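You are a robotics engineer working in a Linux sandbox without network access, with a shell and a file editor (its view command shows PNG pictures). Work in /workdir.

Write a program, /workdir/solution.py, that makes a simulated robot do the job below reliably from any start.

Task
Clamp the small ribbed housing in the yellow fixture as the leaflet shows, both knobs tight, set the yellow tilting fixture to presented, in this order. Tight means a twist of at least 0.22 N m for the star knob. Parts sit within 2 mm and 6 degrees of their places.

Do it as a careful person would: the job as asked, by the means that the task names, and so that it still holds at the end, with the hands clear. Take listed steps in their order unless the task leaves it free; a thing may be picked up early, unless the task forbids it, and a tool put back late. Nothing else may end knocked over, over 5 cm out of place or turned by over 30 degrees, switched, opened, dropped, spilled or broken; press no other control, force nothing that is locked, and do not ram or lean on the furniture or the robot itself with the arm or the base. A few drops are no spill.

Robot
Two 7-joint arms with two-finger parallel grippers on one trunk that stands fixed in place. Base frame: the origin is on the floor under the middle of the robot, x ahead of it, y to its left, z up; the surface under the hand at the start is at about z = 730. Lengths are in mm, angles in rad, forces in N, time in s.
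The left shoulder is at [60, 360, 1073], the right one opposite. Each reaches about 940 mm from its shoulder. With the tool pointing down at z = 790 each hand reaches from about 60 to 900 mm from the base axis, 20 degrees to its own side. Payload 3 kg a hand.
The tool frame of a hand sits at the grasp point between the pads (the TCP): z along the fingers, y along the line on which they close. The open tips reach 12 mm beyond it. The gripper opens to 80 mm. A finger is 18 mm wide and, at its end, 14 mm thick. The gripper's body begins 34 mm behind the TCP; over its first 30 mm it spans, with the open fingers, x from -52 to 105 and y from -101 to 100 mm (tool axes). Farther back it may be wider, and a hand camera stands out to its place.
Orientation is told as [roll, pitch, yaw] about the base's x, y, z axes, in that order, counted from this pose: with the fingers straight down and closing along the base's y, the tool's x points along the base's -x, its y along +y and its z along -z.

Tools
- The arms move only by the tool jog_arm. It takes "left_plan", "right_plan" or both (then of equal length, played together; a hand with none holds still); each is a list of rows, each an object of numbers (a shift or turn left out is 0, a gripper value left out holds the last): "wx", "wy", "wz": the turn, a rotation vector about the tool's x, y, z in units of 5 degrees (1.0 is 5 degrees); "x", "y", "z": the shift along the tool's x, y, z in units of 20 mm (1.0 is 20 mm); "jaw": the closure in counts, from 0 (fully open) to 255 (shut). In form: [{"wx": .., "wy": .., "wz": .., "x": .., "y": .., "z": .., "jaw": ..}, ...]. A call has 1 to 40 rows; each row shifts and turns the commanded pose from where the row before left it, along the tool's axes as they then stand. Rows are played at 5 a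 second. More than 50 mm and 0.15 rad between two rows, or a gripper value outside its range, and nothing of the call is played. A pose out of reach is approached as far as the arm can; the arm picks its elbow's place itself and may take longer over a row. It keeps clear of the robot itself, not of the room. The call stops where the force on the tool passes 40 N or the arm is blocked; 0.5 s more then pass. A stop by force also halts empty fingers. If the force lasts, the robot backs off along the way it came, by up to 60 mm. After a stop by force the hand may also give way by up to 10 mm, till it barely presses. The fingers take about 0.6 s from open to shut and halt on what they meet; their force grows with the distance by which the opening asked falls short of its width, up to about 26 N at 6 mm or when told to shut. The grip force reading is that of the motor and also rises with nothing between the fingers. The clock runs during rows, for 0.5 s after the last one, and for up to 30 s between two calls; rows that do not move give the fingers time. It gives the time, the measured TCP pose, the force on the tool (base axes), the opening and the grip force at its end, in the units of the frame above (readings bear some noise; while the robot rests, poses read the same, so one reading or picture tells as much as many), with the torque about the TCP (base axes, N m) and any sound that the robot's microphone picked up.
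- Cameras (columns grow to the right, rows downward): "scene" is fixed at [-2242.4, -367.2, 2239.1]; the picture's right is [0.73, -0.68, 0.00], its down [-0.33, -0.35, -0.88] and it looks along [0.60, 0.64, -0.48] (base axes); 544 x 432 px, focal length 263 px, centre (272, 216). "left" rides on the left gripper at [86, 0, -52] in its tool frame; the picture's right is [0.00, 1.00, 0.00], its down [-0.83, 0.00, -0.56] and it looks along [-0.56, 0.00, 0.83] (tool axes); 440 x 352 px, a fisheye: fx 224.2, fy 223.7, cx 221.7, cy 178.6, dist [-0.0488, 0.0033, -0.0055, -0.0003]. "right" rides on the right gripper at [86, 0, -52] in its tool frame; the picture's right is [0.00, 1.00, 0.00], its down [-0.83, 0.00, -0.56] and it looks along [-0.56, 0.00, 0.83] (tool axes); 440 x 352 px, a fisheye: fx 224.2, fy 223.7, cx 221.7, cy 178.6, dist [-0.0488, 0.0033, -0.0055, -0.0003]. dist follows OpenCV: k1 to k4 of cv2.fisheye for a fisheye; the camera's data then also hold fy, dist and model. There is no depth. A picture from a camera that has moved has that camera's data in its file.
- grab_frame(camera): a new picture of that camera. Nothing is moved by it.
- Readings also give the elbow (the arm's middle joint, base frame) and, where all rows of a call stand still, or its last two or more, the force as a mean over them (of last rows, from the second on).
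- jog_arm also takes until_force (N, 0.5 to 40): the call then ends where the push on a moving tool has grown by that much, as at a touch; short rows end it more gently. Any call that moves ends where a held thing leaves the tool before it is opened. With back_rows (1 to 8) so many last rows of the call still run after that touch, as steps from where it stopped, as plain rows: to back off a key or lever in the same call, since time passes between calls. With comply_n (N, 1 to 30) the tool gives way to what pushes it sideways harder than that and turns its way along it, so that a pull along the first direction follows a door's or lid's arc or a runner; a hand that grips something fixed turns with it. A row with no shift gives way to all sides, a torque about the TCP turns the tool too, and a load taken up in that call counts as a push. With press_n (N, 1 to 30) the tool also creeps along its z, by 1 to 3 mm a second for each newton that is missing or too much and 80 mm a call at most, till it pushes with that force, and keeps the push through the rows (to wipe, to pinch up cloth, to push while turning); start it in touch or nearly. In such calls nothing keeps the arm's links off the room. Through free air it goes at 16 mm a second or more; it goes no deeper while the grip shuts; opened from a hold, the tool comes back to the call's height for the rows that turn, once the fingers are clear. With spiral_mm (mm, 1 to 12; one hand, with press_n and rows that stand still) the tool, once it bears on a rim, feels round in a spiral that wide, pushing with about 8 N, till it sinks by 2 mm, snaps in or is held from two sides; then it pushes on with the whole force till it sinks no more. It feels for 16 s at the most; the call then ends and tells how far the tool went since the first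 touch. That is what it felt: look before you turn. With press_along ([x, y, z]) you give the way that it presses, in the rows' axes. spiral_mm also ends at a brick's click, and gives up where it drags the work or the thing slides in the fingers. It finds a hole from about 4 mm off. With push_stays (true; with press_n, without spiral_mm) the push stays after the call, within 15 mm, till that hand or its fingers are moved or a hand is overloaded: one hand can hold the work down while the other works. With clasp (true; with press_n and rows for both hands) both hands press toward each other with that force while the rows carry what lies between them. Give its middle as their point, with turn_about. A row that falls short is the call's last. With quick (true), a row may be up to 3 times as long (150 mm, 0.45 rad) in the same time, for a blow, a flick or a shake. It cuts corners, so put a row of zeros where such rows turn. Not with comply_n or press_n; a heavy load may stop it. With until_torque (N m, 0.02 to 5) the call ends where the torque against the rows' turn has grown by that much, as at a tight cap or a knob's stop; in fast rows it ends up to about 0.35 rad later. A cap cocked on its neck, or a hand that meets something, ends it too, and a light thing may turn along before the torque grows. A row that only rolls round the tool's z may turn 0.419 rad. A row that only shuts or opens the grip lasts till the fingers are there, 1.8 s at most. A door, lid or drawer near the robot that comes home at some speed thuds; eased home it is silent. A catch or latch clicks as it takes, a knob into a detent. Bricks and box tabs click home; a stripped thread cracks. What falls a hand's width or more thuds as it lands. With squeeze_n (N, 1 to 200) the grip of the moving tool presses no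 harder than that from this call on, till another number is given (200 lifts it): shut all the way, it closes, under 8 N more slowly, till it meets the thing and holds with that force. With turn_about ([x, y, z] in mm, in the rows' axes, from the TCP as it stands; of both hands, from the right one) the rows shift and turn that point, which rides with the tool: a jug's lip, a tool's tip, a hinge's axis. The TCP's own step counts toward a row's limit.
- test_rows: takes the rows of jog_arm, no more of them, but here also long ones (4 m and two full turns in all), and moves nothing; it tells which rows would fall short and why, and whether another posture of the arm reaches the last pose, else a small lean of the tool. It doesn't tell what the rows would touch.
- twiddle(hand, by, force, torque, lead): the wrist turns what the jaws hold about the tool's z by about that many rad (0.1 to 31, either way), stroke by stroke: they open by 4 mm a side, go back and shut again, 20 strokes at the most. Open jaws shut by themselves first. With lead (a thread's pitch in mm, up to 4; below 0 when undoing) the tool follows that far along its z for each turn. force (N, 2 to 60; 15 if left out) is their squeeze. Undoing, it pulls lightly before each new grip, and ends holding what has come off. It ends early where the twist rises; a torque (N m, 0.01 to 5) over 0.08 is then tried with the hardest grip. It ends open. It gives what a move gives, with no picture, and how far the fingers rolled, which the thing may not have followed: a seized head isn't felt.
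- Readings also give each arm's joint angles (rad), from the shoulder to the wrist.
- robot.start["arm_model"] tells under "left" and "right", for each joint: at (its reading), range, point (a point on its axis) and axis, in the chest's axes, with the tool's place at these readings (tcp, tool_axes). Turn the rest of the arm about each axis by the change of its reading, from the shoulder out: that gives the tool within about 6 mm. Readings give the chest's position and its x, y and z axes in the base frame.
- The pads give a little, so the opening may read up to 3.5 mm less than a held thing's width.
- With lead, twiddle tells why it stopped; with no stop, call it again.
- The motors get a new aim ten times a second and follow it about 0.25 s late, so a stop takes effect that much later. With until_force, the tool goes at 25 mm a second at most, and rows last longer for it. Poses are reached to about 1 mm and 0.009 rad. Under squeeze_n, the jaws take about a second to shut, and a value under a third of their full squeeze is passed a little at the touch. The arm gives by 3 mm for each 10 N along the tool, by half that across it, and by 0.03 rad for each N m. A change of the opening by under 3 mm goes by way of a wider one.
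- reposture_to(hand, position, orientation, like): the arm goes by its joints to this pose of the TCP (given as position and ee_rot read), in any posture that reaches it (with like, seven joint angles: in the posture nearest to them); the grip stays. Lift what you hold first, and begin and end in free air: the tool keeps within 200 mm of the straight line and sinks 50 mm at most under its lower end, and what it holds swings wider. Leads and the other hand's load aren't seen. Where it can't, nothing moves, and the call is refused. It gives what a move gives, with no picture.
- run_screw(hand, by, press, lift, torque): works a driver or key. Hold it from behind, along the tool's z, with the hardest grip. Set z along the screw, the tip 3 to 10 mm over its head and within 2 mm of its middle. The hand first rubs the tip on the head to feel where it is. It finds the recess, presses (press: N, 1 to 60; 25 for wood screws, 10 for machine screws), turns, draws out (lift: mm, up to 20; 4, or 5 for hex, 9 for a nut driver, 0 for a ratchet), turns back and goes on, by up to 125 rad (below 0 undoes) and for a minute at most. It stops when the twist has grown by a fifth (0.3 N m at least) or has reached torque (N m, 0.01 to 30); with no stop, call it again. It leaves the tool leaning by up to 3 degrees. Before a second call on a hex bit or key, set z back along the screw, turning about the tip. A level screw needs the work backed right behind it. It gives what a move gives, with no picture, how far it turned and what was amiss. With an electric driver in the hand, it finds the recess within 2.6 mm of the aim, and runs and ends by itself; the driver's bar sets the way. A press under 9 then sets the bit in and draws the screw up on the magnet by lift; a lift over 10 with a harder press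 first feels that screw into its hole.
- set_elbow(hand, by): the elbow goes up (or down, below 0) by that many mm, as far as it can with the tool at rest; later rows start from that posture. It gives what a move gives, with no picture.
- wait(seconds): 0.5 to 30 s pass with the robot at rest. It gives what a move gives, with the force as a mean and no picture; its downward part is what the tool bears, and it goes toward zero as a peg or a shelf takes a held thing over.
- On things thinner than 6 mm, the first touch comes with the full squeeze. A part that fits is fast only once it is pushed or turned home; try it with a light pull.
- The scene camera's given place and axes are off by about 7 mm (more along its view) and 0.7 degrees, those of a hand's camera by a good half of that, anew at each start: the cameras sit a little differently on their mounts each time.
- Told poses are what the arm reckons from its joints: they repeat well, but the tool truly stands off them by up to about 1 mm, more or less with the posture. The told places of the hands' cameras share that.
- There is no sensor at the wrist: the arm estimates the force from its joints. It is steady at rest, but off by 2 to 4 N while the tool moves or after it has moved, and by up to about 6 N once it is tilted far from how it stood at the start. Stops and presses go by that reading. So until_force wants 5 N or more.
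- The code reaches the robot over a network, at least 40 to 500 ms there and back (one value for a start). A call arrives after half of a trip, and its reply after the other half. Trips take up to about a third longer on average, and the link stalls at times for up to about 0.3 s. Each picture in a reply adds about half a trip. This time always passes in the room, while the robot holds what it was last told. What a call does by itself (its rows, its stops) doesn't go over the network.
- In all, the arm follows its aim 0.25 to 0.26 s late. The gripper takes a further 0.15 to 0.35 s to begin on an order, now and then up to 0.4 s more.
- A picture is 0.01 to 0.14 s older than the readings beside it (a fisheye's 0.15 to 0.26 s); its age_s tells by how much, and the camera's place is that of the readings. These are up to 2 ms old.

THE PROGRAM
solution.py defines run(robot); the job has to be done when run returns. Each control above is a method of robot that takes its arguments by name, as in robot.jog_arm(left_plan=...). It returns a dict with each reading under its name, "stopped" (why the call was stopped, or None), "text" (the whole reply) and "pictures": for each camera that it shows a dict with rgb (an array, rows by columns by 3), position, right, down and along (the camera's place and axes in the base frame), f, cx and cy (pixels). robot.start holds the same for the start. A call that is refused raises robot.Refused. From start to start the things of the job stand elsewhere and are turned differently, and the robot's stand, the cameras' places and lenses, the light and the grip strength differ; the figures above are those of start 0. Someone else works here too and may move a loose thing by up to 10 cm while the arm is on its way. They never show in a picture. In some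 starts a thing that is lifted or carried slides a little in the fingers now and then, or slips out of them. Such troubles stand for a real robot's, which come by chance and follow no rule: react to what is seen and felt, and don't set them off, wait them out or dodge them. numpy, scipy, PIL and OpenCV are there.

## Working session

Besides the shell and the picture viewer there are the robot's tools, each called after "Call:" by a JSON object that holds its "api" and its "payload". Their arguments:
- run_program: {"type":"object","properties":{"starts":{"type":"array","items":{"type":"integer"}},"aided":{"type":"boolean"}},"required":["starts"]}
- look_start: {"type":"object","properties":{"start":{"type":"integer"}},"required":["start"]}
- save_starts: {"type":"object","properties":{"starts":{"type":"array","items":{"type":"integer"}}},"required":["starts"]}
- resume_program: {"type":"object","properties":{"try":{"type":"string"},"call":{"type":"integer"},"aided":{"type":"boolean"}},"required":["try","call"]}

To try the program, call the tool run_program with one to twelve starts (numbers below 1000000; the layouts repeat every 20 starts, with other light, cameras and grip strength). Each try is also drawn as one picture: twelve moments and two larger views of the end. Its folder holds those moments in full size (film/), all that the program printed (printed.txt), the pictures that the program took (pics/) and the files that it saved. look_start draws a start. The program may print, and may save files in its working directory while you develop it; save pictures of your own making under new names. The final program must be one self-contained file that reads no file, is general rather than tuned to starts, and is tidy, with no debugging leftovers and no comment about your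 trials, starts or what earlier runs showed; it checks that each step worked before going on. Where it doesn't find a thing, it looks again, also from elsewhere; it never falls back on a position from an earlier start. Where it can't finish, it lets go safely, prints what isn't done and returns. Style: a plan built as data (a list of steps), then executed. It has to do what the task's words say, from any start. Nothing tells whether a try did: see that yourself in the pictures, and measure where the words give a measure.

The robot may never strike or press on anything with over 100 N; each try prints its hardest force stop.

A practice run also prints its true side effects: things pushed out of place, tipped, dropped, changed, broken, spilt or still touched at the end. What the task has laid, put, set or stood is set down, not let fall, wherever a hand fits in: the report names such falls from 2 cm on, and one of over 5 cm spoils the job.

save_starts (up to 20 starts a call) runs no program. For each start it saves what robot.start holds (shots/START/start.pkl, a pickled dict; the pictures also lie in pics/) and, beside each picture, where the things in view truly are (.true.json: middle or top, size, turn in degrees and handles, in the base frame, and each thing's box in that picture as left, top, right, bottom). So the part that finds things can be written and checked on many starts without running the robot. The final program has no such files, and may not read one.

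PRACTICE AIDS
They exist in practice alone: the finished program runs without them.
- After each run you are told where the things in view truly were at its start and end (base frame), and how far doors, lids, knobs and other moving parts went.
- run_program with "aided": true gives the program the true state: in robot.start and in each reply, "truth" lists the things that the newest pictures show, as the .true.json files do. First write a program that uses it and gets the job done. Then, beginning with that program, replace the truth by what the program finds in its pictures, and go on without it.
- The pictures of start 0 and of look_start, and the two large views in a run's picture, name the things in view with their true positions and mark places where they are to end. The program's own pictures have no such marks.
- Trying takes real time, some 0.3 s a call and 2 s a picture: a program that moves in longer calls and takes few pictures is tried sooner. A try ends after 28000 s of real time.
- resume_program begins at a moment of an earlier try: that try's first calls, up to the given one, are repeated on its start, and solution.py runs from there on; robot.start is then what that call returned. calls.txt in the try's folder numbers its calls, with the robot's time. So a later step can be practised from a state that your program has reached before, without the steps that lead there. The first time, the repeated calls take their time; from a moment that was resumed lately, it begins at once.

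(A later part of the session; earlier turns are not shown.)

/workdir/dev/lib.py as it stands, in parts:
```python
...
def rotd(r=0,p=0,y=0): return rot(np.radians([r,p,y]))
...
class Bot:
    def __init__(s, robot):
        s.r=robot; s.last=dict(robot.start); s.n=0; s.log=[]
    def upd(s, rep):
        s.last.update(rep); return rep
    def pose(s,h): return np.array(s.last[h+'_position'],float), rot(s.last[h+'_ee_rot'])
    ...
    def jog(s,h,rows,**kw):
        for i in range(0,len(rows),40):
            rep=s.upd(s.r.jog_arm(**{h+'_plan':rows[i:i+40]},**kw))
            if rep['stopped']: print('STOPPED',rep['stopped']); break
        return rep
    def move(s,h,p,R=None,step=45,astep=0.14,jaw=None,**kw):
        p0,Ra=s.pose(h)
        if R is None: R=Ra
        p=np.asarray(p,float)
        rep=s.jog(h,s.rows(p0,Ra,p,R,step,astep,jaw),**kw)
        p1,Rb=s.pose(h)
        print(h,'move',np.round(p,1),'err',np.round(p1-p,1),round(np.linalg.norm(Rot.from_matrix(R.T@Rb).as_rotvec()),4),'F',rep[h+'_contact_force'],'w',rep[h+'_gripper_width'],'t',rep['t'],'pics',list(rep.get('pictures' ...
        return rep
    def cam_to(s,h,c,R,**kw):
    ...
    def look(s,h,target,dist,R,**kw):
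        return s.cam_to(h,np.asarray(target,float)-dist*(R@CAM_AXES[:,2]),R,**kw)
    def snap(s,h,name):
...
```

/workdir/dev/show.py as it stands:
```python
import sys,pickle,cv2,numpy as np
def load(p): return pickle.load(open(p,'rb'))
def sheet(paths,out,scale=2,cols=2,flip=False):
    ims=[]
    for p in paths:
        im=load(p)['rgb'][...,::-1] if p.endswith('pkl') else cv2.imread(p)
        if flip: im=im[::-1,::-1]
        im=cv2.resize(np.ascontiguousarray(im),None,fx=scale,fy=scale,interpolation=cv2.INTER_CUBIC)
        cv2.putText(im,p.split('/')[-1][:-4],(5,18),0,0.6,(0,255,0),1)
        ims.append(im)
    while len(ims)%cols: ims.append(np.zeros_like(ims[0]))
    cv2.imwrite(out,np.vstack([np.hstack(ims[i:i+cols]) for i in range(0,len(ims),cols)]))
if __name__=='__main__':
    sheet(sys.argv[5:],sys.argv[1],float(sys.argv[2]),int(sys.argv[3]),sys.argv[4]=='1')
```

View /workdir/dev/a.png

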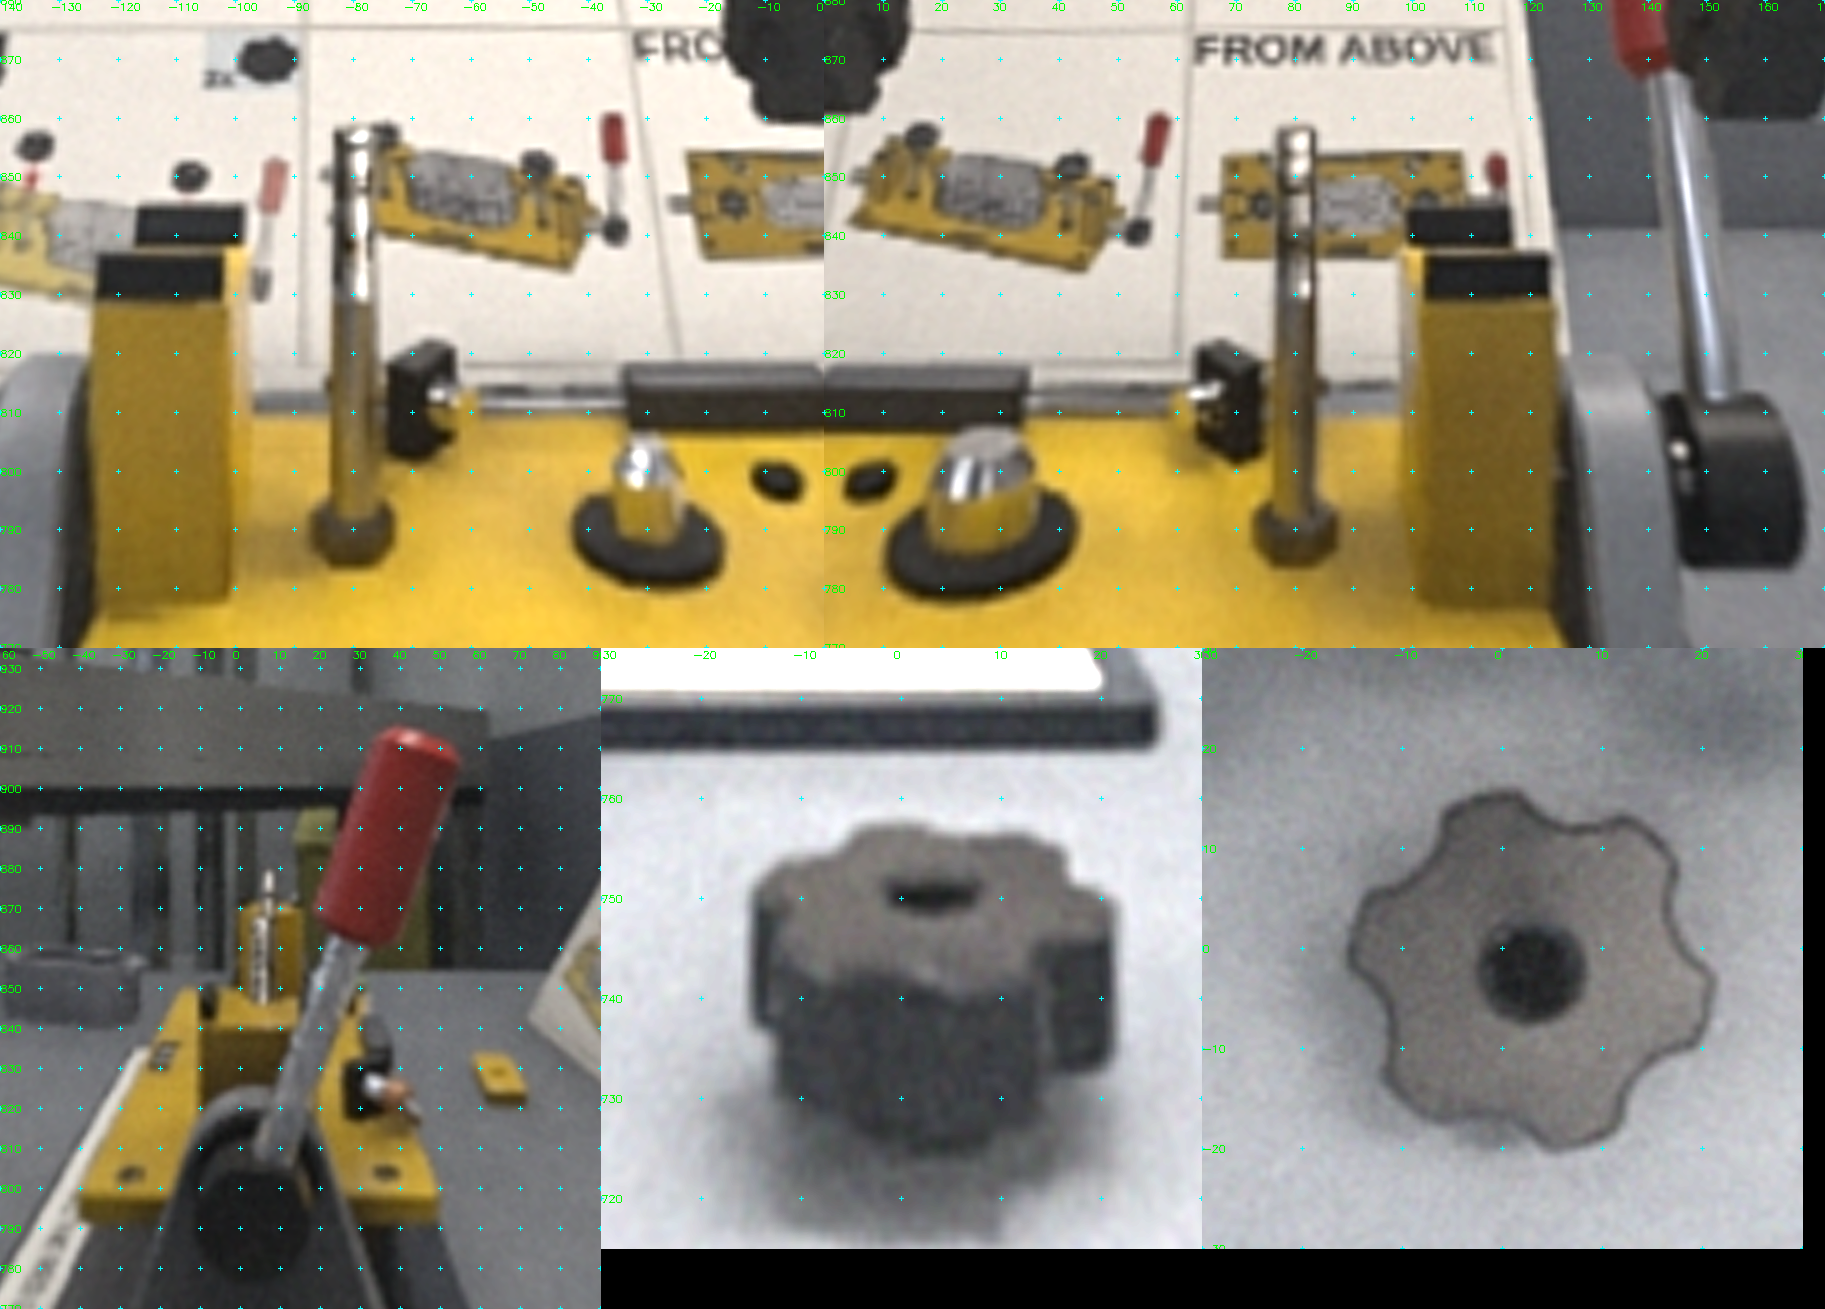

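View /workdir/dev/b.png

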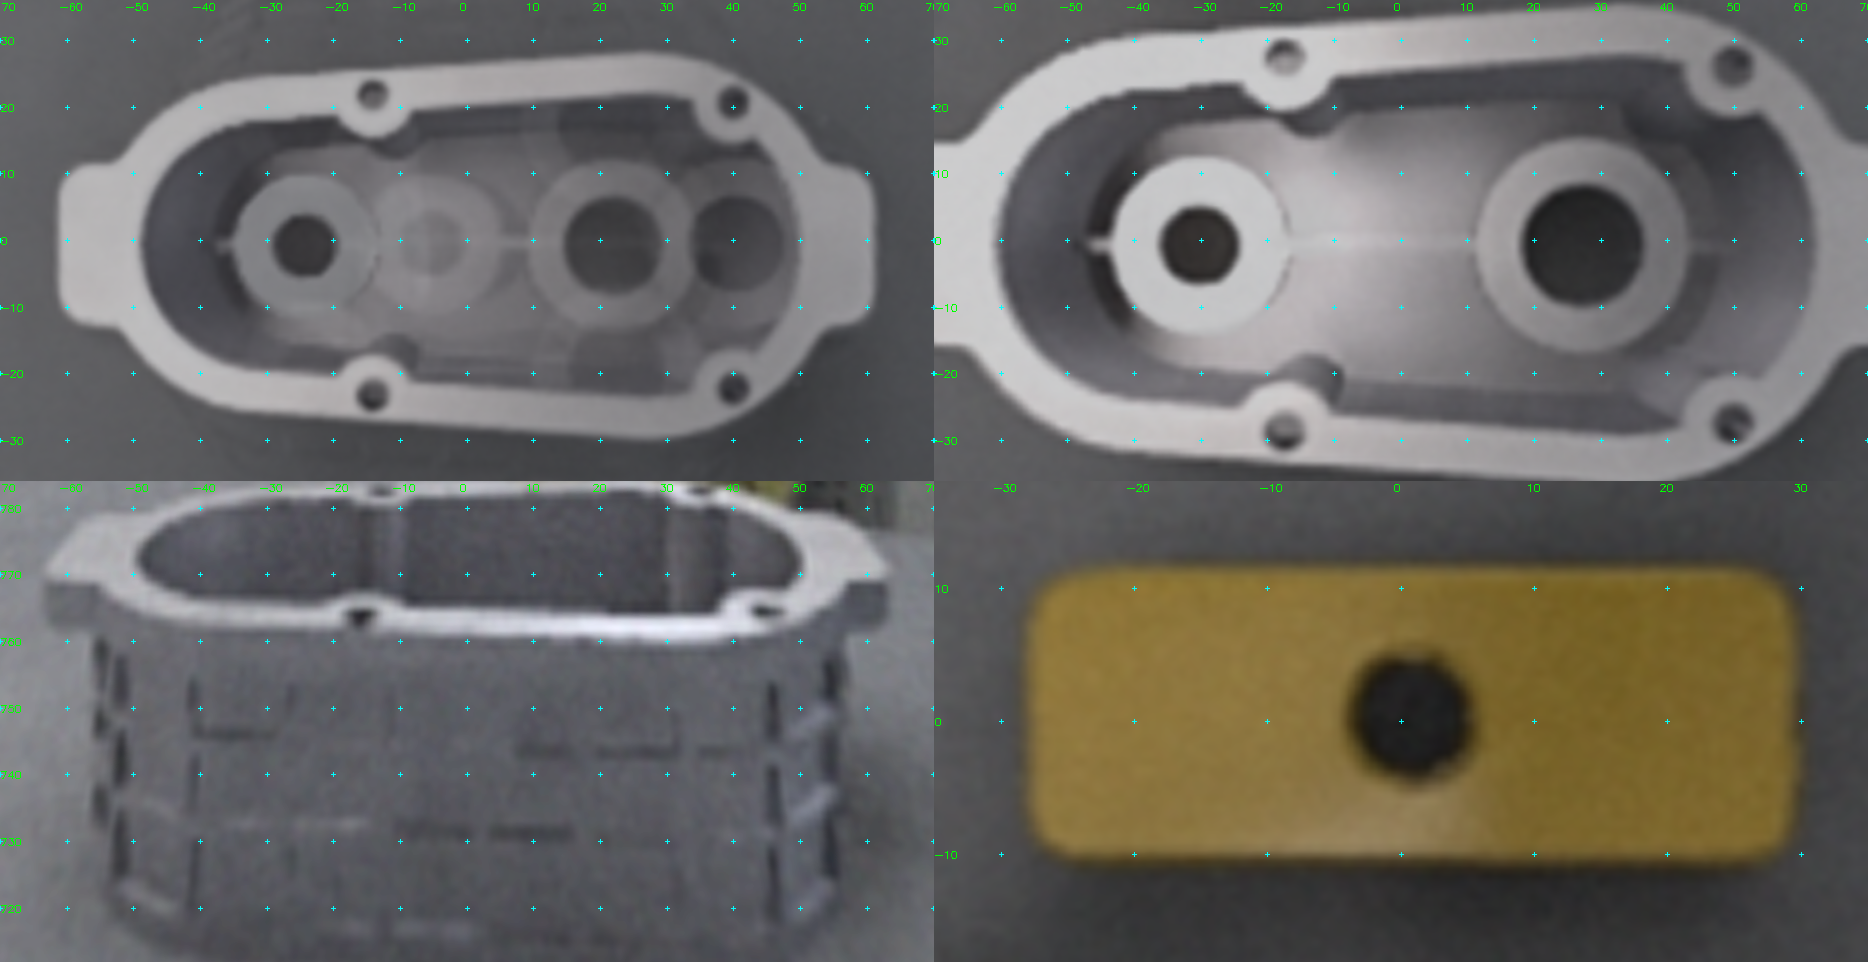

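```bash
cd /workdir; cat >> dev/lib.py <<'EOF'
    def fine(s,h,p,R,n=2):
        for i in range(n): rep=s.move(h,p,R)
        return rep
    def grip(s,h,jaw,**kw):
        rep=s.jog(h,[dict(jaw=jaw),{},{}],**kw)
        print(h,'grip',jaw,'w',rep[h+'_gripper_width'],'f',rep[h+'_gripper_force'],'F',rep[h+'_contact_force'],'T',rep[h+'_torque'],'p',rep[h+'_position'],'t',rep['t'])
        return rep
    def tell(s,h,rep):
        extra=[l for l in rep['text'].split('\n') if not l.startswith(('left_','right_','chest','t:'))]
        print('  >>',h,rep[h+'_position'],rep[h+'_ee_rot'],'F',rep[h+'_contact_force'],'T',rep[h+'_torque'],'w',rep[h+'_gripper_width'],'t',rep['t'],extra)
def jaw_for(w): return int(round(255*(1-w/80)))
def truth(rep,name): return [t for t in rep['truth'] if t['name']==name]
EOF
cat > dev/e4.py <<'EOF'
def run(robot):
    b=Bot(robot)
    F=np.array([628.3,32.3,0])
    b.move('right',[450,-300,1050],rotd())
    b.look('right',F+[0,0,830],240,rotd(0,-35,60))
    h='left'
    R=rotd(0,0,-23)
    b.move(h,[476,304,830],R); b.fine(h,[476,304,830],R,3)
    b.snap(h,'h_pre')
    b.move(h,[476,304,771],R,step=20)
    b.grip(h,255)
    b.snap(h,'h_grip')
    b.move(h,[476,304,900],R,step=30)
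    b.tell(h,b.upd(robot.wait(seconds=1)))
    b.snap(h,'h_lift')
    R=rotd(0,0,90)
    b.move(h,F+[0,0,900],R)
    b.move(h,F+[0,0,853],R,step=20); b.fine(h,F+[0,0,853],R)
    b.snap(h,'h_over'); b.snap('right','h_over_r')
    rep=b.move(h,F+[0,0,825],R,step=3,until_force=8); b.tell(h,rep)
    b.snap(h,'h_down'); print(b.last['truth'][0])
    b.grip(h,0)
    b.move(h,F+[0,0,920],R)
    b.snap(h,'h_done'); print(b.last['truth'][0])
    # strap
    R=rotd(0,0,61)
    b.move(h,[668,285,920],R,jaw=jaw_for(50))
    b.move(h,[668,285,790],R); b.fine(h,[668,285,790],R,1)
    b.snap(h,'s_pre')
    b.move(h,[668,285,744],R,step=15)
    b.grip(h,255)
    b.move(h,[668,285,900],R)
    b.snap(h,'s_lift')
    R=rotd(0,0,90)
    b.move(h,F+[0,80,900],R)
    b.move(h,F+[0,80,878],R,step=15); b.fine(h,F+[0,80,878],R)
    b.snap(h,'s_over'); b.snap('right','s_over_r')
    rep=b.move(h,F+[0,80,842],R,step=3,until_force=8); b.tell(h,rep)
    b.snap(h,'s_down'); print(truth(b.last,'clamp strap'))
EOF
cat dev/lib.py dev/e4.py > solution.py
```

```text
(no output)
```

Call:
{"api": "run_program", "payload": {"starts": [6], "aided": true}}

```text
start 6: the program ran to its end; ended at 52 s after 40 calls; force stops 1, the hardest at 40 N; side effects: pf strap is still touched; picture: runs/006_start6/film.png
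truly, at the start (base frame, mm): small ribbed housing middle [476.0, 304.0, 752.0], turned 157.0 degrees; clamp strap middle [757.0, 147.0, 735.0], turned -95.0 degrees; clamp strap middle [668.0, 285.0, 735.0], turned 61.0 degrees; star knob middle [633.0, -191.0, 740.0], turned 128.0 degrees; star knob middle [445.0, -93.0, 740.0], turned 47.0 degrees; yellow tilting fixture middle [631.0, 18.0, 795.0], turned to -0.0 degrees (shut 0.0, open 40.0); wide bore plug middle [673.0, -403.0, 738.0], turned -90.0 degrees; oil seal middle [588.0, -403.0, 736.0], turned -90.0 degrees
truly, at the end (base frame, mm): small ribbed housing middle [399.0, 265.0, 752.0], turned 162.0 degrees; clamp strap middle [757.0, 147.0, 735.0], turned -95.0 degrees; clamp strap middle [628.0, 113.0, 839.0], turned 90.0 degrees; star knob middle [633.0, -191.0, 740.0], turned 128.0 degrees; star knob middle [445.0, -93.0, 740.0], turned 47.0 degrees; yellow tilting fixture middle [631.0, 18.0, 795.0], turned to -0.0 degrees (shut 0.0, open 40.0); leaflet middle [915.0, 67.0, 863.0], turned -88.0 degrees
truly, parts that move: yellow tilting fixture turns from 0 (shut) to 40 (open) degrees: -0 at the start, -0 to -0 on the way, -0 at the end
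eft joints allow a turn about the tool's z of: [6.283, 0.0]", 'stops so far: 1, the hardest at 40 N']
{'name': 'small ribbed housing', 'centre': [399.0, 265.0, 752.0], 'size': [122.0, 57.0, 44.0], 'yaw': 162.0, 'tilt': 0, 'foot_top_z': [730.0, 774.0]}
left grip 0 w 80.0 f 0.1 F [0.3, 0.3, 2.5] T [0.05, 0.14, 0.2] p [627.5, 32.0, 825.0] t 31.1
left move [628.3  32.3 920. ] err [  0.3   0.  -60.5] 0.006 F [-0.8, 0.0, 1.6] w 80.0 t 32.6 pics []
{'name': 'small ribbed housing', 'centre': [399.0, 265.0, 752.0], 'size': [122.0, 57.0, 44.0], 'yaw': 162.0, 'tilt': 0, 'foot_top_z': [730.0, 774.0]}
left move [668. 285. 920.] err [ 0.6 -0.4 -0.5] 0.0102 F [0.2, -0.1, 1.0] w 50.0 t 34.9 pics []
left move [668. 285. 790.] err [0.2 0.6 0. ] 0.0079 F [-0.8, 0.7, 2.5] w 50.0 t 36.3 pics []
left move [668. 285. 790.] err [-0.7  0.2 -0.1] 0.0054 F [-0.9, 0.8, 1.9] w 50.0 t 37.3 pics []
left move [668. 285. 744.] err [ 1.  -0.6 -0.2] 0.0054 F [-0.8, 0.9, 2.0] w 50.0 t 39.2 pics []
left grip 255 w 21.5 f 31.8 F [-0.8, 1.2, 1.7] T [-0.11, -0.08, -0.06] p [668.7, 284.5, 743.6] t 41.0
left move [668. 285. 900.] err [-0.5  0.7 -0.1] 0.0033 F [-1.1, 0.0, 0.4] w 21.5 t 42.5 pics []
left move [628.3 112.3 900. ] err [ 0.4 -0.2 -0.1] 0.0073 F [-1.2, 1.6, -0.6] w 21.5 t 44.4 pics []
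left move [628.3 112.3 878. ] err [-0.4 -0.3 -0.3] 0.0077 F [-0.7, 1.8, 0.9] w 21.5 t 45.5 pics []
left move [628.3 112.3 878. ] err [ 0.6 -0.7  0.7] 0.0072 F [-0.3, 1.1, 0.9] w 21.5 t 46.5 pics []
left move [628.3 112.3 878. ] err [-0.1  0.5 -0.3] 0.0077 F [0.2, 0.3, 0.6] w 21.5 t 47.4 pics []
STOPPED stopped in row 12 (left hand): the force on the tool changed by as much as was asked; the commanded pose now lies on the row's line, as far along as the tool got
left move [628.3 112.3 842. ] err [0.1 0.  5.2] 0.0012 F [-0.8, -0.2, 2.8] w 21.5 t 51.3 pics []
  >> left [628.4, 112.3, 847.2] [0.0, 0.0, 1.572] F [-0.8, -0.2, 2.8] T [-0.15, -0.02, 0.11] w 21.5 t 51.3 ["left joints allow a turn about the tool's z of: [6.283, -0.524]", 'stops so far: 1, the hardest at 40 N', "stopped in row 12 (left hand): the force on the tool changed by as much as was asked; the commanded pose now lies on the row's line, as far along as the tool got"]
[{'name': 'clamp strap', 'centre': [757.0, 147.0, 735.0], 'size': [58.0, 22.0, 10.0], 'yaw': -95.0, 'tilt': 0, 'foot_top_z': [730.0, 740.0]}, {'name': 'clamp strap', 'centre': [628.0, 113.0, 839.0], 'size': [58.0, 22.0, 10.0], 'yaw': 90.0, 'tilt': 0, 'foot_top_z': [834.0, 844.0]}]
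```

```bash
cd /workdir; D=runs/006_start6; head -20 $D/printed.txt | cut -c1-420; python3 dev/show.py dev/a.png 1.0 4 1 $D/{h_pre,h_grip,h_lift,h_over_r,s_pre,s_lift,s_over,s_down}.pkl
```

```text
right move [ 450. -300. 1050.] err [ 0.2 -0.1 -1. ] 0.0049 F [0.2, 0.2, 2.0] w 80.0 t 1.6 pics []
right move [566.2 -75.2 921.8] err [ 0.4 -0.3 -0.2] 0.0044 F [1.0, -2.3, 2.2] w 80.0 t 4.2 pics []
left move [476. 304. 830.] err [-1.  -0.4 -0.1] 0.002 F [-0.5, 0.0, 2.0] w 80.0 t 6.8 pics []
left move [476. 304. 830.] err [ 0.4 -0.2  0.1] 0.0025 F [-0.7, -0.2, 2.3] w 80.0 t 7.8 pics []
left move [476. 304. 830.] err [ 0.3 -0.2  0.2] 0.0025 F [-0.5, -0.1, 2.1] w 80.0 t 8.7 pics []
left move [476. 304. 830.] err [-0.5  0.3  0. ] 0.0074 F [-0.1, 0.0, 1.6] w 80.0 t 9.7 pics []
STOPPED stopped in row 3 (left hand): the force on the tool passed its limit at 40 N (the readings are from after the stop); the commanded pose is now the measured one
left move [476. 304. 771.] err [ 3.   0.5 14.6] 0.0172 F [-1.8, -0.5, 3.4] w 80.0 t 11.5 pics []
left grip 255 w 0.0 f 25.0 F [-1.0, 0.0, 1.1] T [0.0, -0.11, 0.02] p [479.0, 304.5, 785.6] t 13.8
left move [476. 304. 900.] err [-0.4 -0.5 -1.1] 0.0019 F [-0.6, -0.4, 1.0] w 0.0 t 15.8 pics []
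  >> left [475.4, 303.3, 899.5] [0.0, 0.003, -0.403] F [-1.0, -0.9, 1.3] T [0.02, -0.14, 0.1] w 0.0 t 17.5 ['stops so far: 1, the hardest at 40 N']
left move [628.3  32.3 900. ] err [-6.8 13.8  0.1] 0.0913 F [-0.7, 0.1, 2.1] w 0.0 t 21.7 pics []
left move [628.3  32.3 853. ] err [0.4 0.1 0.7] 0.0102 F [-0.5, -0.7, 1.7] w 0.0 t 23.0 pics []
left move [628.3  32.3 853. ] err [ 0.3  0.1 -0.7] 0.0042 F [-1.5, -0.2, 0.5] w 0.0 t 23.9 pics []
left move [628.3  32.3 853. ] err [ 0.1 -0.2  0.2] 0.0036 F [-1.1, -0.6, 0.6] w 0.0 t 25.1 pics []
left move [628.3  32.3 825. ] err [-0.7 -0.4  0.4] 0.006 F [0.6, 0.3, 2.7] w 0.0 t 28.6 pics []
  >> left [627.6, 31.9, 825.4] [-0.003, -0.005, 1.572] F [0.6, 0.3, 2.7] T [0.0, 0.17, 0.24] w 0.0 t 28.6 ["left joints allow a turn about the tool's z of: [6.283, 0.0]", 'stops so far: 1, the hardest at 40 N']
{'name': 'small ribbed housing', 'centre': [399.0, 265.0, 752.0], 'size': [122.0, 57.0, 44.0], 'yaw': 162.0, 'tilt': 0, 'foot_top_z': [730.0, 774.0]}
left grip 0 w 80.0 f 0.1 F [0.3, 0.3, 2.5] T [0.05, 0.14, 0.2] p [627.5, 32.0, 825.0] t 31.1
left move [628.3  32.3 920. ] err [  0.3   0.  -60.5] 0.006 F [-0.8, 0.0, 1.6] w 80.0 t 32.6 pics []
```

View /workdir/dev/a.png

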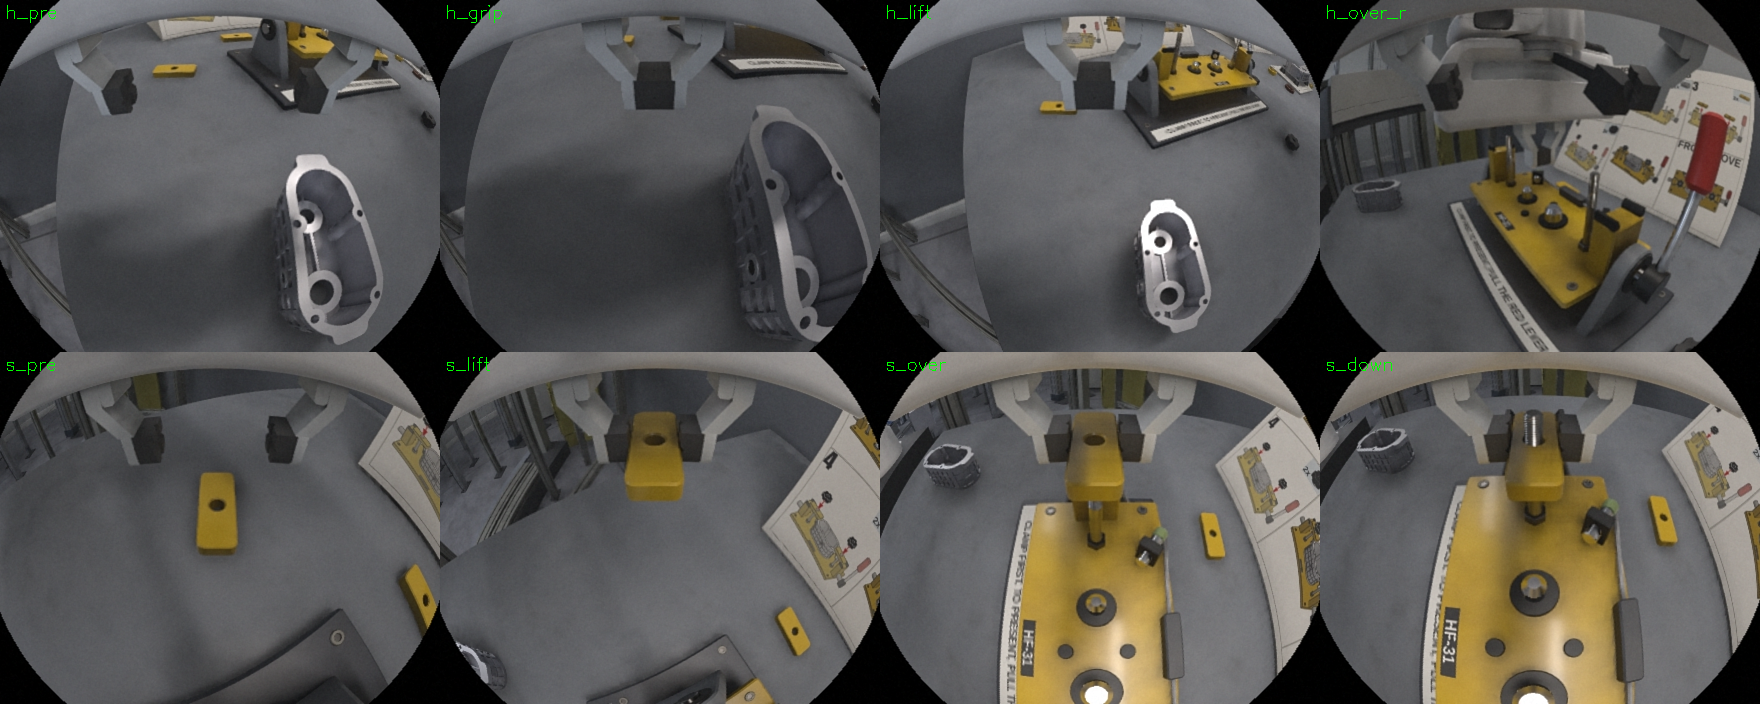

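```bash
cd /workdir; python3 - <<'EOF'
s=open('dev/lib.py').read()
s=s.replace("s.n=0; s.log=[]","s.cmd={h:s.pose(h) for h in ('left','right')}")
s=s.replace("""        p0,Ra=s.pose(h)
        if R is None""","""        p0,Ra=s.cmd[h]
        if R is None""")
s=s.replace("""        p1,Rb=s.pose(h)
""","""        p1,Rb=s.pose(h)
        s.cmd[h]=(p1,Rb) if rep['stopped'] or np.linalg.norm(p1-p)>3 else (p,R)
""")
s=s.replace(",'pics',list(rep.get('pictures',{}))","")
s=s.replace("print('STOPPED',rep['stopped'])","print('STOPPED',rep['stopped'][:90])")
s=s.replace("'chest','t:'","'chest','t:','stop','left joints','right joints'")
s+='''
def near(b,h,name,p):
    b.snap(h,'tmp')
    t=min(truth(b.last,name),key=lambda t:np.linalg.norm(np.array(t['centre'][:2])-p))
    print('   truth',name,t['centre'],t['yaw'],t['tilt'],t['foot_top_z'])
    return np.r_[t['centre'][:2],0.0],t['yaw']
def wrap(a,c,per): return (a-c+per/2)%per-per/2+c
'''
open('dev/lib.py','w').write(s)
EOF
cat > dev/e4.py <<'EOF'
def run(robot):
    b=Bot(robot)
    F=np.array([628.3,32.3,0]); Z=np.array([0,0,1.])
    b.move('right',[450,-300,1050],rotd())
    h='left'
    b.move(h,[476,304,830],rotd())
    p,a=near(b,h,'small ribbed housing',[476,304])
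    R=rotd(0,0,a-180)
    b.move(h,p+830*Z,R)
    b.snap(h,'h_pre')
    b.move(h,p+771*Z,R,step=20)
    b.grip(h,255)
    b.snap(h,'h_grip')
    b.move(h,p+900*Z,R,step=30)
    b.tell(h,b.upd(robot.wait(seconds=1)))
    b.snap(h,'h_lift'); print(b.last['truth'][0])
    R=rotd(0,0,90)
    b.move(h,F+[0,0,900],R)
    b.move(h,F+[0,0,853],R,step=20)
    b.snap(h,'h_over'); print(b.last['truth'][0])
    rep=b.move(h,F+[0,0,825],R,step=3,until_force=8); b.tell(h,rep)
    b.snap(h,'h_down'); print(b.last['truth'][0])
    b.grip(h,0)
    b.move(h,F+[0,0,870],R); b.move(h,F+[0,0,920],rotd(0,0,60))
    b.snap(h,'h_done'); print(b.last['truth'][0])
    for k,(q,y) in enumerate((([668,285],80),([757,147],-80))):
        b.move(h,np.r_[q,920],rotd(0,0,-90),jaw=jaw_for(50))
        p,a=near(b,h,'clamp strap',q)
        R=rotd(0,0,wrap(a,-90,180))
        b.move(h,p+790*Z,R)
        b.move(h,p+744*Z,R,step=15)
        b.grip(h,255)
        b.move(h,p+900*Z,R)
        R=rotd(0,0,-90)
        b.move(h,F+[0,y,900],R)
        b.move(h,F+[0,y,878],R,step=15)
        b.snap(h,f's_over{k}')
        rep=b.move(h,F+[0,y,842],R,step=3,until_force=8); b.tell(h,rep)
        b.grip(h,jaw_for(40))
        b.move(h,F+[0,y,920],R)
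        b.snap(h,f's_done{k}'); print(truth(b.last,'clamp strap'))
    b.move(h,[550,330,1000],rotd(0,0,-60))
    b.look(h,F+[0,80,855],200,rotd(0,-42,-60))
    h='right'
    b.move(h,[445,-93,850],rotd(),jaw=jaw_for(60))
    p,a=near(b,h,'star knob',[445,-93])
    R=rotd(0,0,wrap(a,0,60))
    b.move(h,p+800*Z,R); b.snap(h,'k_pre')
    b.move(h,p+752*Z,R,step=15)
    b.grip(h,255)
    b.move(h,p+920*Z,R); b.snap(h,'k_lift')
    R=rotd(0,0,60)
    b.move(h,F+[0,80,920],R)
    b.move(h,F+[0,80,888],R,step=15)
    b.snap(h,'k_over'); b.snap('left','k_over_l')
    rep=b.move(h,F+[0,80,866],R,step=2,until_force=6); b.tell(h,rep)
    b.snap(h,'k_down'); b.snap('left','k_down_l'); print(truth(b.last,'star knob'))
EOF
cat dev/lib.py dev/e4.py > solution.py
```

```text
(no output)
```

Call:
{"api": "run_program", "payload": {"starts": [6], "aided": true}}

```text
start 6: the program ran to its end; ended at 91 s after 63 calls; force stops 1, the hardest at 40 N; side effects: pf knob is still touched; picture: runs/007_start6/film.png
truly, at the start (base frame, mm): small ribbed housing middle [476.0, 304.0, 752.0], turned 157.0 degrees; clamp strap middle [757.0, 147.0, 735.0], turned -95.0 degrees; clamp strap middle [668.0, 285.0, 735.0], turned 61.0 degrees; star knob middle [633.0, -191.0, 740.0], turned 128.0 degrees; star knob middle [445.0, -93.0, 740.0], turned 47.0 degrees; yellow tilting fixture middle [631.0, 18.0, 795.0], turned to -0.0 degrees (shut 0.0, open 40.0); wide bore plug middle [673.0, -403.0, 738.0], turned -90.0 degrees; oil seal middle [588.0, -403.0, 736.0], turned -90.0 degrees
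truly, at the end (base frame, mm): small ribbed housing middle [471.0, 303.0, 752.0], turned 163.0 degrees; clamp strap middle [757.0, 147.0, 735.0], turned -95.0 degrees; clamp strap middle [628.0, 112.0, 835.0], turned 90.0 degrees; star knob middle [628.0, 112.0, 873.0], turned 120.0 degrees; yellow tilting fixture middle [631.0, 18.0, 795.0], turned to 0.0 degrees (shut 0.0, open 40.0); leaflet middle [922.0, 66.0, 863.0], turned -88.0 degrees
truly, parts that move: yellow tilting fixture turns from 0 (shut) to 40 (open) degrees: -0 at the start, -0 to -0 on the way, 0 at the end
0032 F [0.4, 1.3, 0.7] w 49.4 t 54.2
left grip 255 w 0.0 f 25.1 F [0.5, 0.5, 1.2] T [0.05, 0.09, 0.05] p [757.8, 146.2, 753.6] t 56.9
left move [757. 147. 900.] err [-0.3  1.7  0.3] 0.0032 F [0.7, -0.2, 2.8] w 0.0 t 58.6
left move [628.3 -47.7 900. ] err [ 0.2  1.8 -0.2] 0.0082 F [0.1, 1.0, 1.7] w 0.0 t 60.5
left move [628.3 -47.7 878. ] err [0.1 1.  0. ] 0.0053 F [-1.0, 0.0, 1.9] w 0.0 t 61.7
STOPPED stopped in row 5 (left hand): the force on the tool changed by as much as was asked; the c
left move [628.3 -47.7 842. ] err [ 0.2  0.8 28.5] 0.0053 F [-0.7, 0.9, 2.4] w 0.0 t 63.9
  >> left [628.5, -46.9, 870.5] [0.005, 0.0, -1.569] F [-0.7, 0.9, 2.4] T [-0.04, -0.09, 0.14] w 0.0 t 63.9 []
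left grip 128 w 40.0 f 0.0 F [-0.7, 0.9, 2.5] T [-0.05, -0.11, 0.09] p [628.6, -46.9, 870.5] t 65.6
left move [628.3 -47.7 920. ] err [-0.2  1.  -0.8] 0.0053 F [0.3, 0.6, 0.2] w 40.0 t 66.8
[{'name': 'clamp strap', 'centre': [757.0, 147.0, 735.0], 'size': [58.0, 22.0, 10.0], 'yaw': -95.0, 'tilt': 0, 'foot_top_z': [730.0, 740.0]}, {'name': 'clamp strap', 'centre': [628.0, 112.0, 835.0], 'size': [58.0, 22.0, 10.0], 'yaw': 90.0, 'tilt': 12, 'foot_top_z': [824.0, 846.0]}]
left move [ 550.  330. 1000.] err [ 1.7 -0.6 -0.4] 0.0063 F [-0.4, 0.0, 0.8] w 40.0 t 70.4
left move [580.5 195.1 921.5] err [ 1.1  1.1 -0.3] 0.005 F [1.0, -1.1, 2.5] w 40.0 t 73.1
right move [445. -93. 850.] err [-1.   0.3  0.1] 0.005 F [-0.6, -0.7, 1.5] w 60.0 t 75.3
   truth star knob [445.0, -93.0, 740.0] 47.0 0 [730.0, 751.0]
right move [445. -93. 800.] err [-0.1  0.8  0.4] 0.0028 F [0.8, -1.3, 2.4] w 60.0 t 76.8
right move [445. -93. 752.] err [-0.3  1.2  0.1] 0.0048 F [-1.4, -1.9, 2.7] w 60.0 t 78.7
right grip 255 w 32.6 f 31.9 F [-1.3, -1.8, 2.5] T [0.23, -0.16, 0.28] p [444.8, -92.5, 751.7] t 81.1
right move [445. -93. 920.] err [-0.2  0.4 -0.7] 0.0059 F [2.0, -0.7, 1.4] w 32.6 t 82.7
right move [628.3 112.3 920. ] err [-0.3  0.4 -0.8] 0.0002 F [0.1, -0.8, 0.7] w 32.6 t 85.9
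right move [628.3 112.3 888. ] err [-0.6  0.2  0.4] 0.0031 F [1.2, -1.3, 2.9] w 32.6 t 87.3
STOPPED stopped in row 6 (right hand): the force on the tool changed by as much as was asked (hand
right move [628.3 112.3 866. ] err [-0.4  0.6 17.3] 0.0131 F [1.6, -0.7, 3.1] w 32.6 t 90.0
  >> right [627.9, 112.9, 883.3] [0.01, -0.007, 1.052] F [1.6, -0.7, 3.1] T [0.22, 0.19, 0.13] w 32.6 t 90.0 []
[{'name': 'star knob', 'centre': [628.0, 112.0, 873.0], 'size': [34.0, 34.0, 21.0], 'yaw': 120.0, 'tilt': 1, 'foot_top_z': [862.0, 883.0]}]
```

```bash
cd /workdir; D=runs/007_start6; head -42 $D/printed.txt | cut -c1-220; python3 dev/show.py dev/a.png 1.0 4 1 $D/{h_pre,h_grip,h_lift,h_over,k_pre,k_lift,k_over,k_down_l}.pkl
```

```text
right move [ 450. -300. 1050.] err [ 0.2 -0.1 -1. ] 0.0049 F [0.2, 0.2, 2.0] w 80.0 t 1.6
left move [476. 304. 830.] err [-0.5  0.5 -0.3] 0.002 F [-1.4, 0.3, 0.9] w 80.0 t 4.3
   truth small ribbed housing [476.0, 304.0, 752.0] 157.0 0 [730.0, 774.0]
left move [476. 304. 830.] err [-0.2  0.3  0. ] 0.0066 F [-0.3, 0.8, 0.5] w 80.0 t 6.1
left move [476. 304. 771.] err [-0.2 -0.2 -0.6] 0.0031 F [-0.3, -0.7, 2.1] w 80.0 t 7.8
left grip 255 w 54.2 f 31.9 F [-1.3, 0.0, 3.3] T [0.17, 0.22, 0.05] p [475.6, 304.3, 770.3] t 9.6
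STOPPED stopped in row 5 (left hand): the held thing left the tool; the commanded pose is now the 
left move [476. 304. 900.] err [0.  0.3 0. ] 0.0055 F [-1.3, 1.0, 1.0] w 0.0 t 12.1
  >> left [476.1, 304.2, 899.9] [-0.003, 0.003, -0.4] F [-1.3, 0.9, 1.1] T [-0.14, -0.03, 0.06] w 0.0 t 13.9 []
{'name': 'small ribbed housing', 'centre': [471.0, 303.0, 752.0], 'size': [122.0, 57.0, 44.0], 'yaw': 163.0, 'tilt': 0, 'foot_top_z': [730.0, 774.0]}
left move [628.3  32.3 900. ] err [0.  0.  0.1] 0.0056 F [-0.2, 0.2, 2.5] w 0.0 t 18.0
left move [628.3  32.3 853. ] err [-0.5 -0.1  0.3] 0.0045 F [1.3, -0.3, 1.8] w 0.0 t 19.4
{'name': 'small ribbed housing', 'centre': [471.0, 303.0, 752.0], 'size': [122.0, 57.0, 44.0], 'yaw': 163.0, 'tilt': 0, 'foot_top_z': [730.0, 774.0]}
left move [628.3  32.3 825. ] err [-0.5 -0.3 -0.7] 0.0045 F [0.0, 0.3, 2.0] w 0.0 t 22.5
  >> left [627.8, 32.0, 824.3] [-0.004, 0.002, 1.571] F [0.0, 0.3, 2.0] T [-0.08, 0.05, 0.15] w 0.0 t 22.5 []
{'name': 'small ribbed housing', 'centre': [471.0, 303.0, 752.0], 'size': [122.0, 57.0, 44.0], 'yaw': 163.0, 'tilt': 0, 'foot_top_z': [730.0, 774.0]}
left grip 0 w 80.0 f 0.0 F [-0.3, -0.1, 1.7] T [-0.04, 0.04, 0.13] p [627.7, 32.0, 824.5] t 24.8
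left move [628.3  32.3 870. ] err [0.1 0.  0.5] 0.0054 F [-1.4, -0.5, 0.6] w 80.0 t 25.8
left move [628.3  32.3 920. ] err [-0.4  0.3  0.3] 0.006 F [-0.2, 0.6, 0.2] w 80.0 t 27.3
{'name': 'small ribbed housing', 'centre': [471.0, 303.0, 752.0], 'size': [122.0, 57.0, 44.0], 'yaw': 163.0, 'tilt': 0, 'foot_top_z': [730.0, 774.0]}
left move [668. 285. 920.] err [-0.2 -0.9  0. ] 0.0059 F [-0.3, 0.2, 1.7] w 50.0 t 32.2
   truth clamp strap [668.0, 285.0, 735.0] 61.0 0 [730.0, 740.0]
left move [668. 285. 790.] err [ 0.2 -0.4  1.3] 0.0042 F [0.3, 0.3, 0.7] w 50.0 t 34.2
left move [668. 285. 744.] err [ 0.  -0.3 -0.4] 0.0028 F [0.2, -0.8, 1.7] w 50.0 t 35.7
left grip 255 w 21.5 f 31.8 F [-0.5, -0.7, 1.8] T [0.02, -0.05, 0.12] p [667.9, 284.8, 743.7] t 37.4
left move [668. 285. 900.] err [-0.4  0.  -0.2] 0.0049 F [-0.6, 0.7, -1.2] w 21.5 t 39.0
left move [628.3 112.3 900. ] err [-0.5 -0.4 -0.6] 0.0038 F [-1.4, 0.2, 0.2] w 21.5 t 40.5
left move [628.3 112.3 878. ] err [-0.1 -0.5  0.5] 0.0053 F [-2.0, 0.4, 1.7] w 21.5 t 41.7
STOPPED stopped in row 12 (left hand): the force on the tool changed by as much as was asked; the 
left move [628.3 112.3 842. ] err [ 0.  -0.6  5.6] 0.0027 F [-1.2, 1.0, 1.9] w 21.5 t 45.4
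  >> left [628.3, 111.7, 847.6] [0.0, 0.002, -1.569] F [-1.2, 1.0, 1.9] T [-0.14, 0.05, 0.1] w 21.5 t 45.4 []
left grip 128 w 39.5 f 0.1 F [-1.2, 1.0, 1.8] T [-0.11, 0.06, 0.12] p [628.2, 111.7, 847.5] t 46.9
left move [628.3 112.3 920. ] err [-0.3  0.1  0.1] 0.0038 F [-0.7, 1.2, 0.7] w 39.5 t 48.0
[{'name': 'clamp strap', 'centre': [757.0, 147.0, 735.0], 'size': [58.0, 22.0, 10.0], 'yaw': -95.0, 'tilt': 0, 'foot_top_z': [730.0, 740.0]}, {'name': 'clamp strap', 'centre': [628.0, 112.0, 835.0], 'size': [58.0, 22.0, 
left move [757. 147. 920.] err [-0.4 -0.1  0.2] 0.0043 F [-0.3, 0.5, 1.5] w 49.4 t 50.5
   truth clamp strap [757.0, 147.0, 735.0] -95.0 0 [730.0, 740.0]
left move [757. 147. 790.] err [ 0.  -0.5  0.2] 0.003 F [-0.1, 0.3, 1.2] w 49.4 t 52.5
STOPPED stopped in row 4 (left hand): the force on the tool passed its limit at 40 N (the readings
left move [757. 147. 744.] err [ 0.2 -1.7  9.7] 0.0032 F [0.4, 1.3, 0.7] w 49.4 t 54.2
left grip 255 w 0.0 f 25.1 F [0.5, 0.5, 1.2] T [0.05, 0.09, 0.05] p [757.8, 146.2, 753.6] t 56.9
left move [757. 147. 900.] err [-0.3  1.7  0.3] 0.0032 F [0.7, -0.2, 2.8] w 0.0 t 58.6
left move [628.3 -47.7 900. ] err [ 0.2  1.8 -0.2] 0.0082 F [0.1, 1.0, 1.7] w 0.0 t 60.5
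```

View /workdir/dev/a.png

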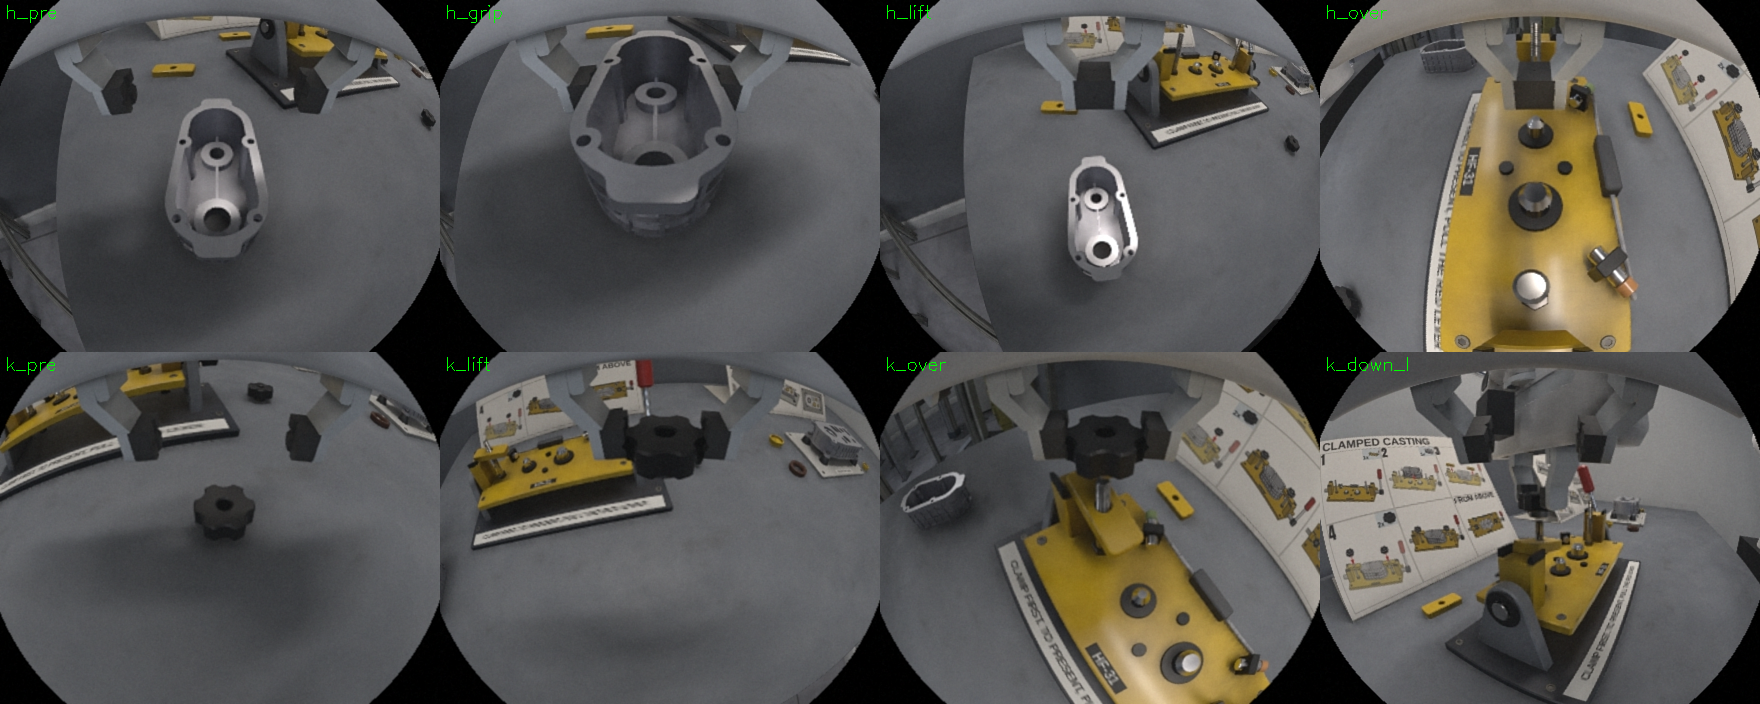

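```bash
cd /workdir; sed -i "s/rep\['stopped'\]\[:90\]/rep['stopped'][:170]/" dev/lib.py; cat > dev/e5.py <<'EOF'
def run(robot):
    b=Bot(robot)
    Z=np.array([0,0,1.])
    h='left'
    t=truth(b.last,'small ribbed housing')[0]; p=np.r_[t['centre'][:2],0]
    for k,z in enumerate((771,771,771,766,766,766)):
        b.move(h,p+850*Z,rotd(0,0,wrap(t['yaw'],-30,180)),jaw=0)
        p,a=near(b,h,'small ribbed housing',p[:2])
        R=rotd(0,0,wrap(a,-30,180))
        b.move(h,p+830*Z,R)
        b.move(h,p+z*Z,R,step=20)
        b.grip(h,255)
        rep=b.move(h,p+900*Z,R,step=30)
        b.move(h,p+900*Z+[0,-100,0],R)
        b.move(h,p+900*Z,R)
        b.tell(h,b.upd(robot.wait(seconds=1)))
        near(b,h,'small ribbed housing',p[:2])
        b.move(h,p+(z+8)*Z,R)
        b.move(h,p+(z-3)*Z,R,step=3,until_force=8)
        b.grip(h,0)
        b.move(h,p+850*Z,R)
EOF
cat dev/lib.py dev/e5.py > solution.py
```

```text
(no output)
```

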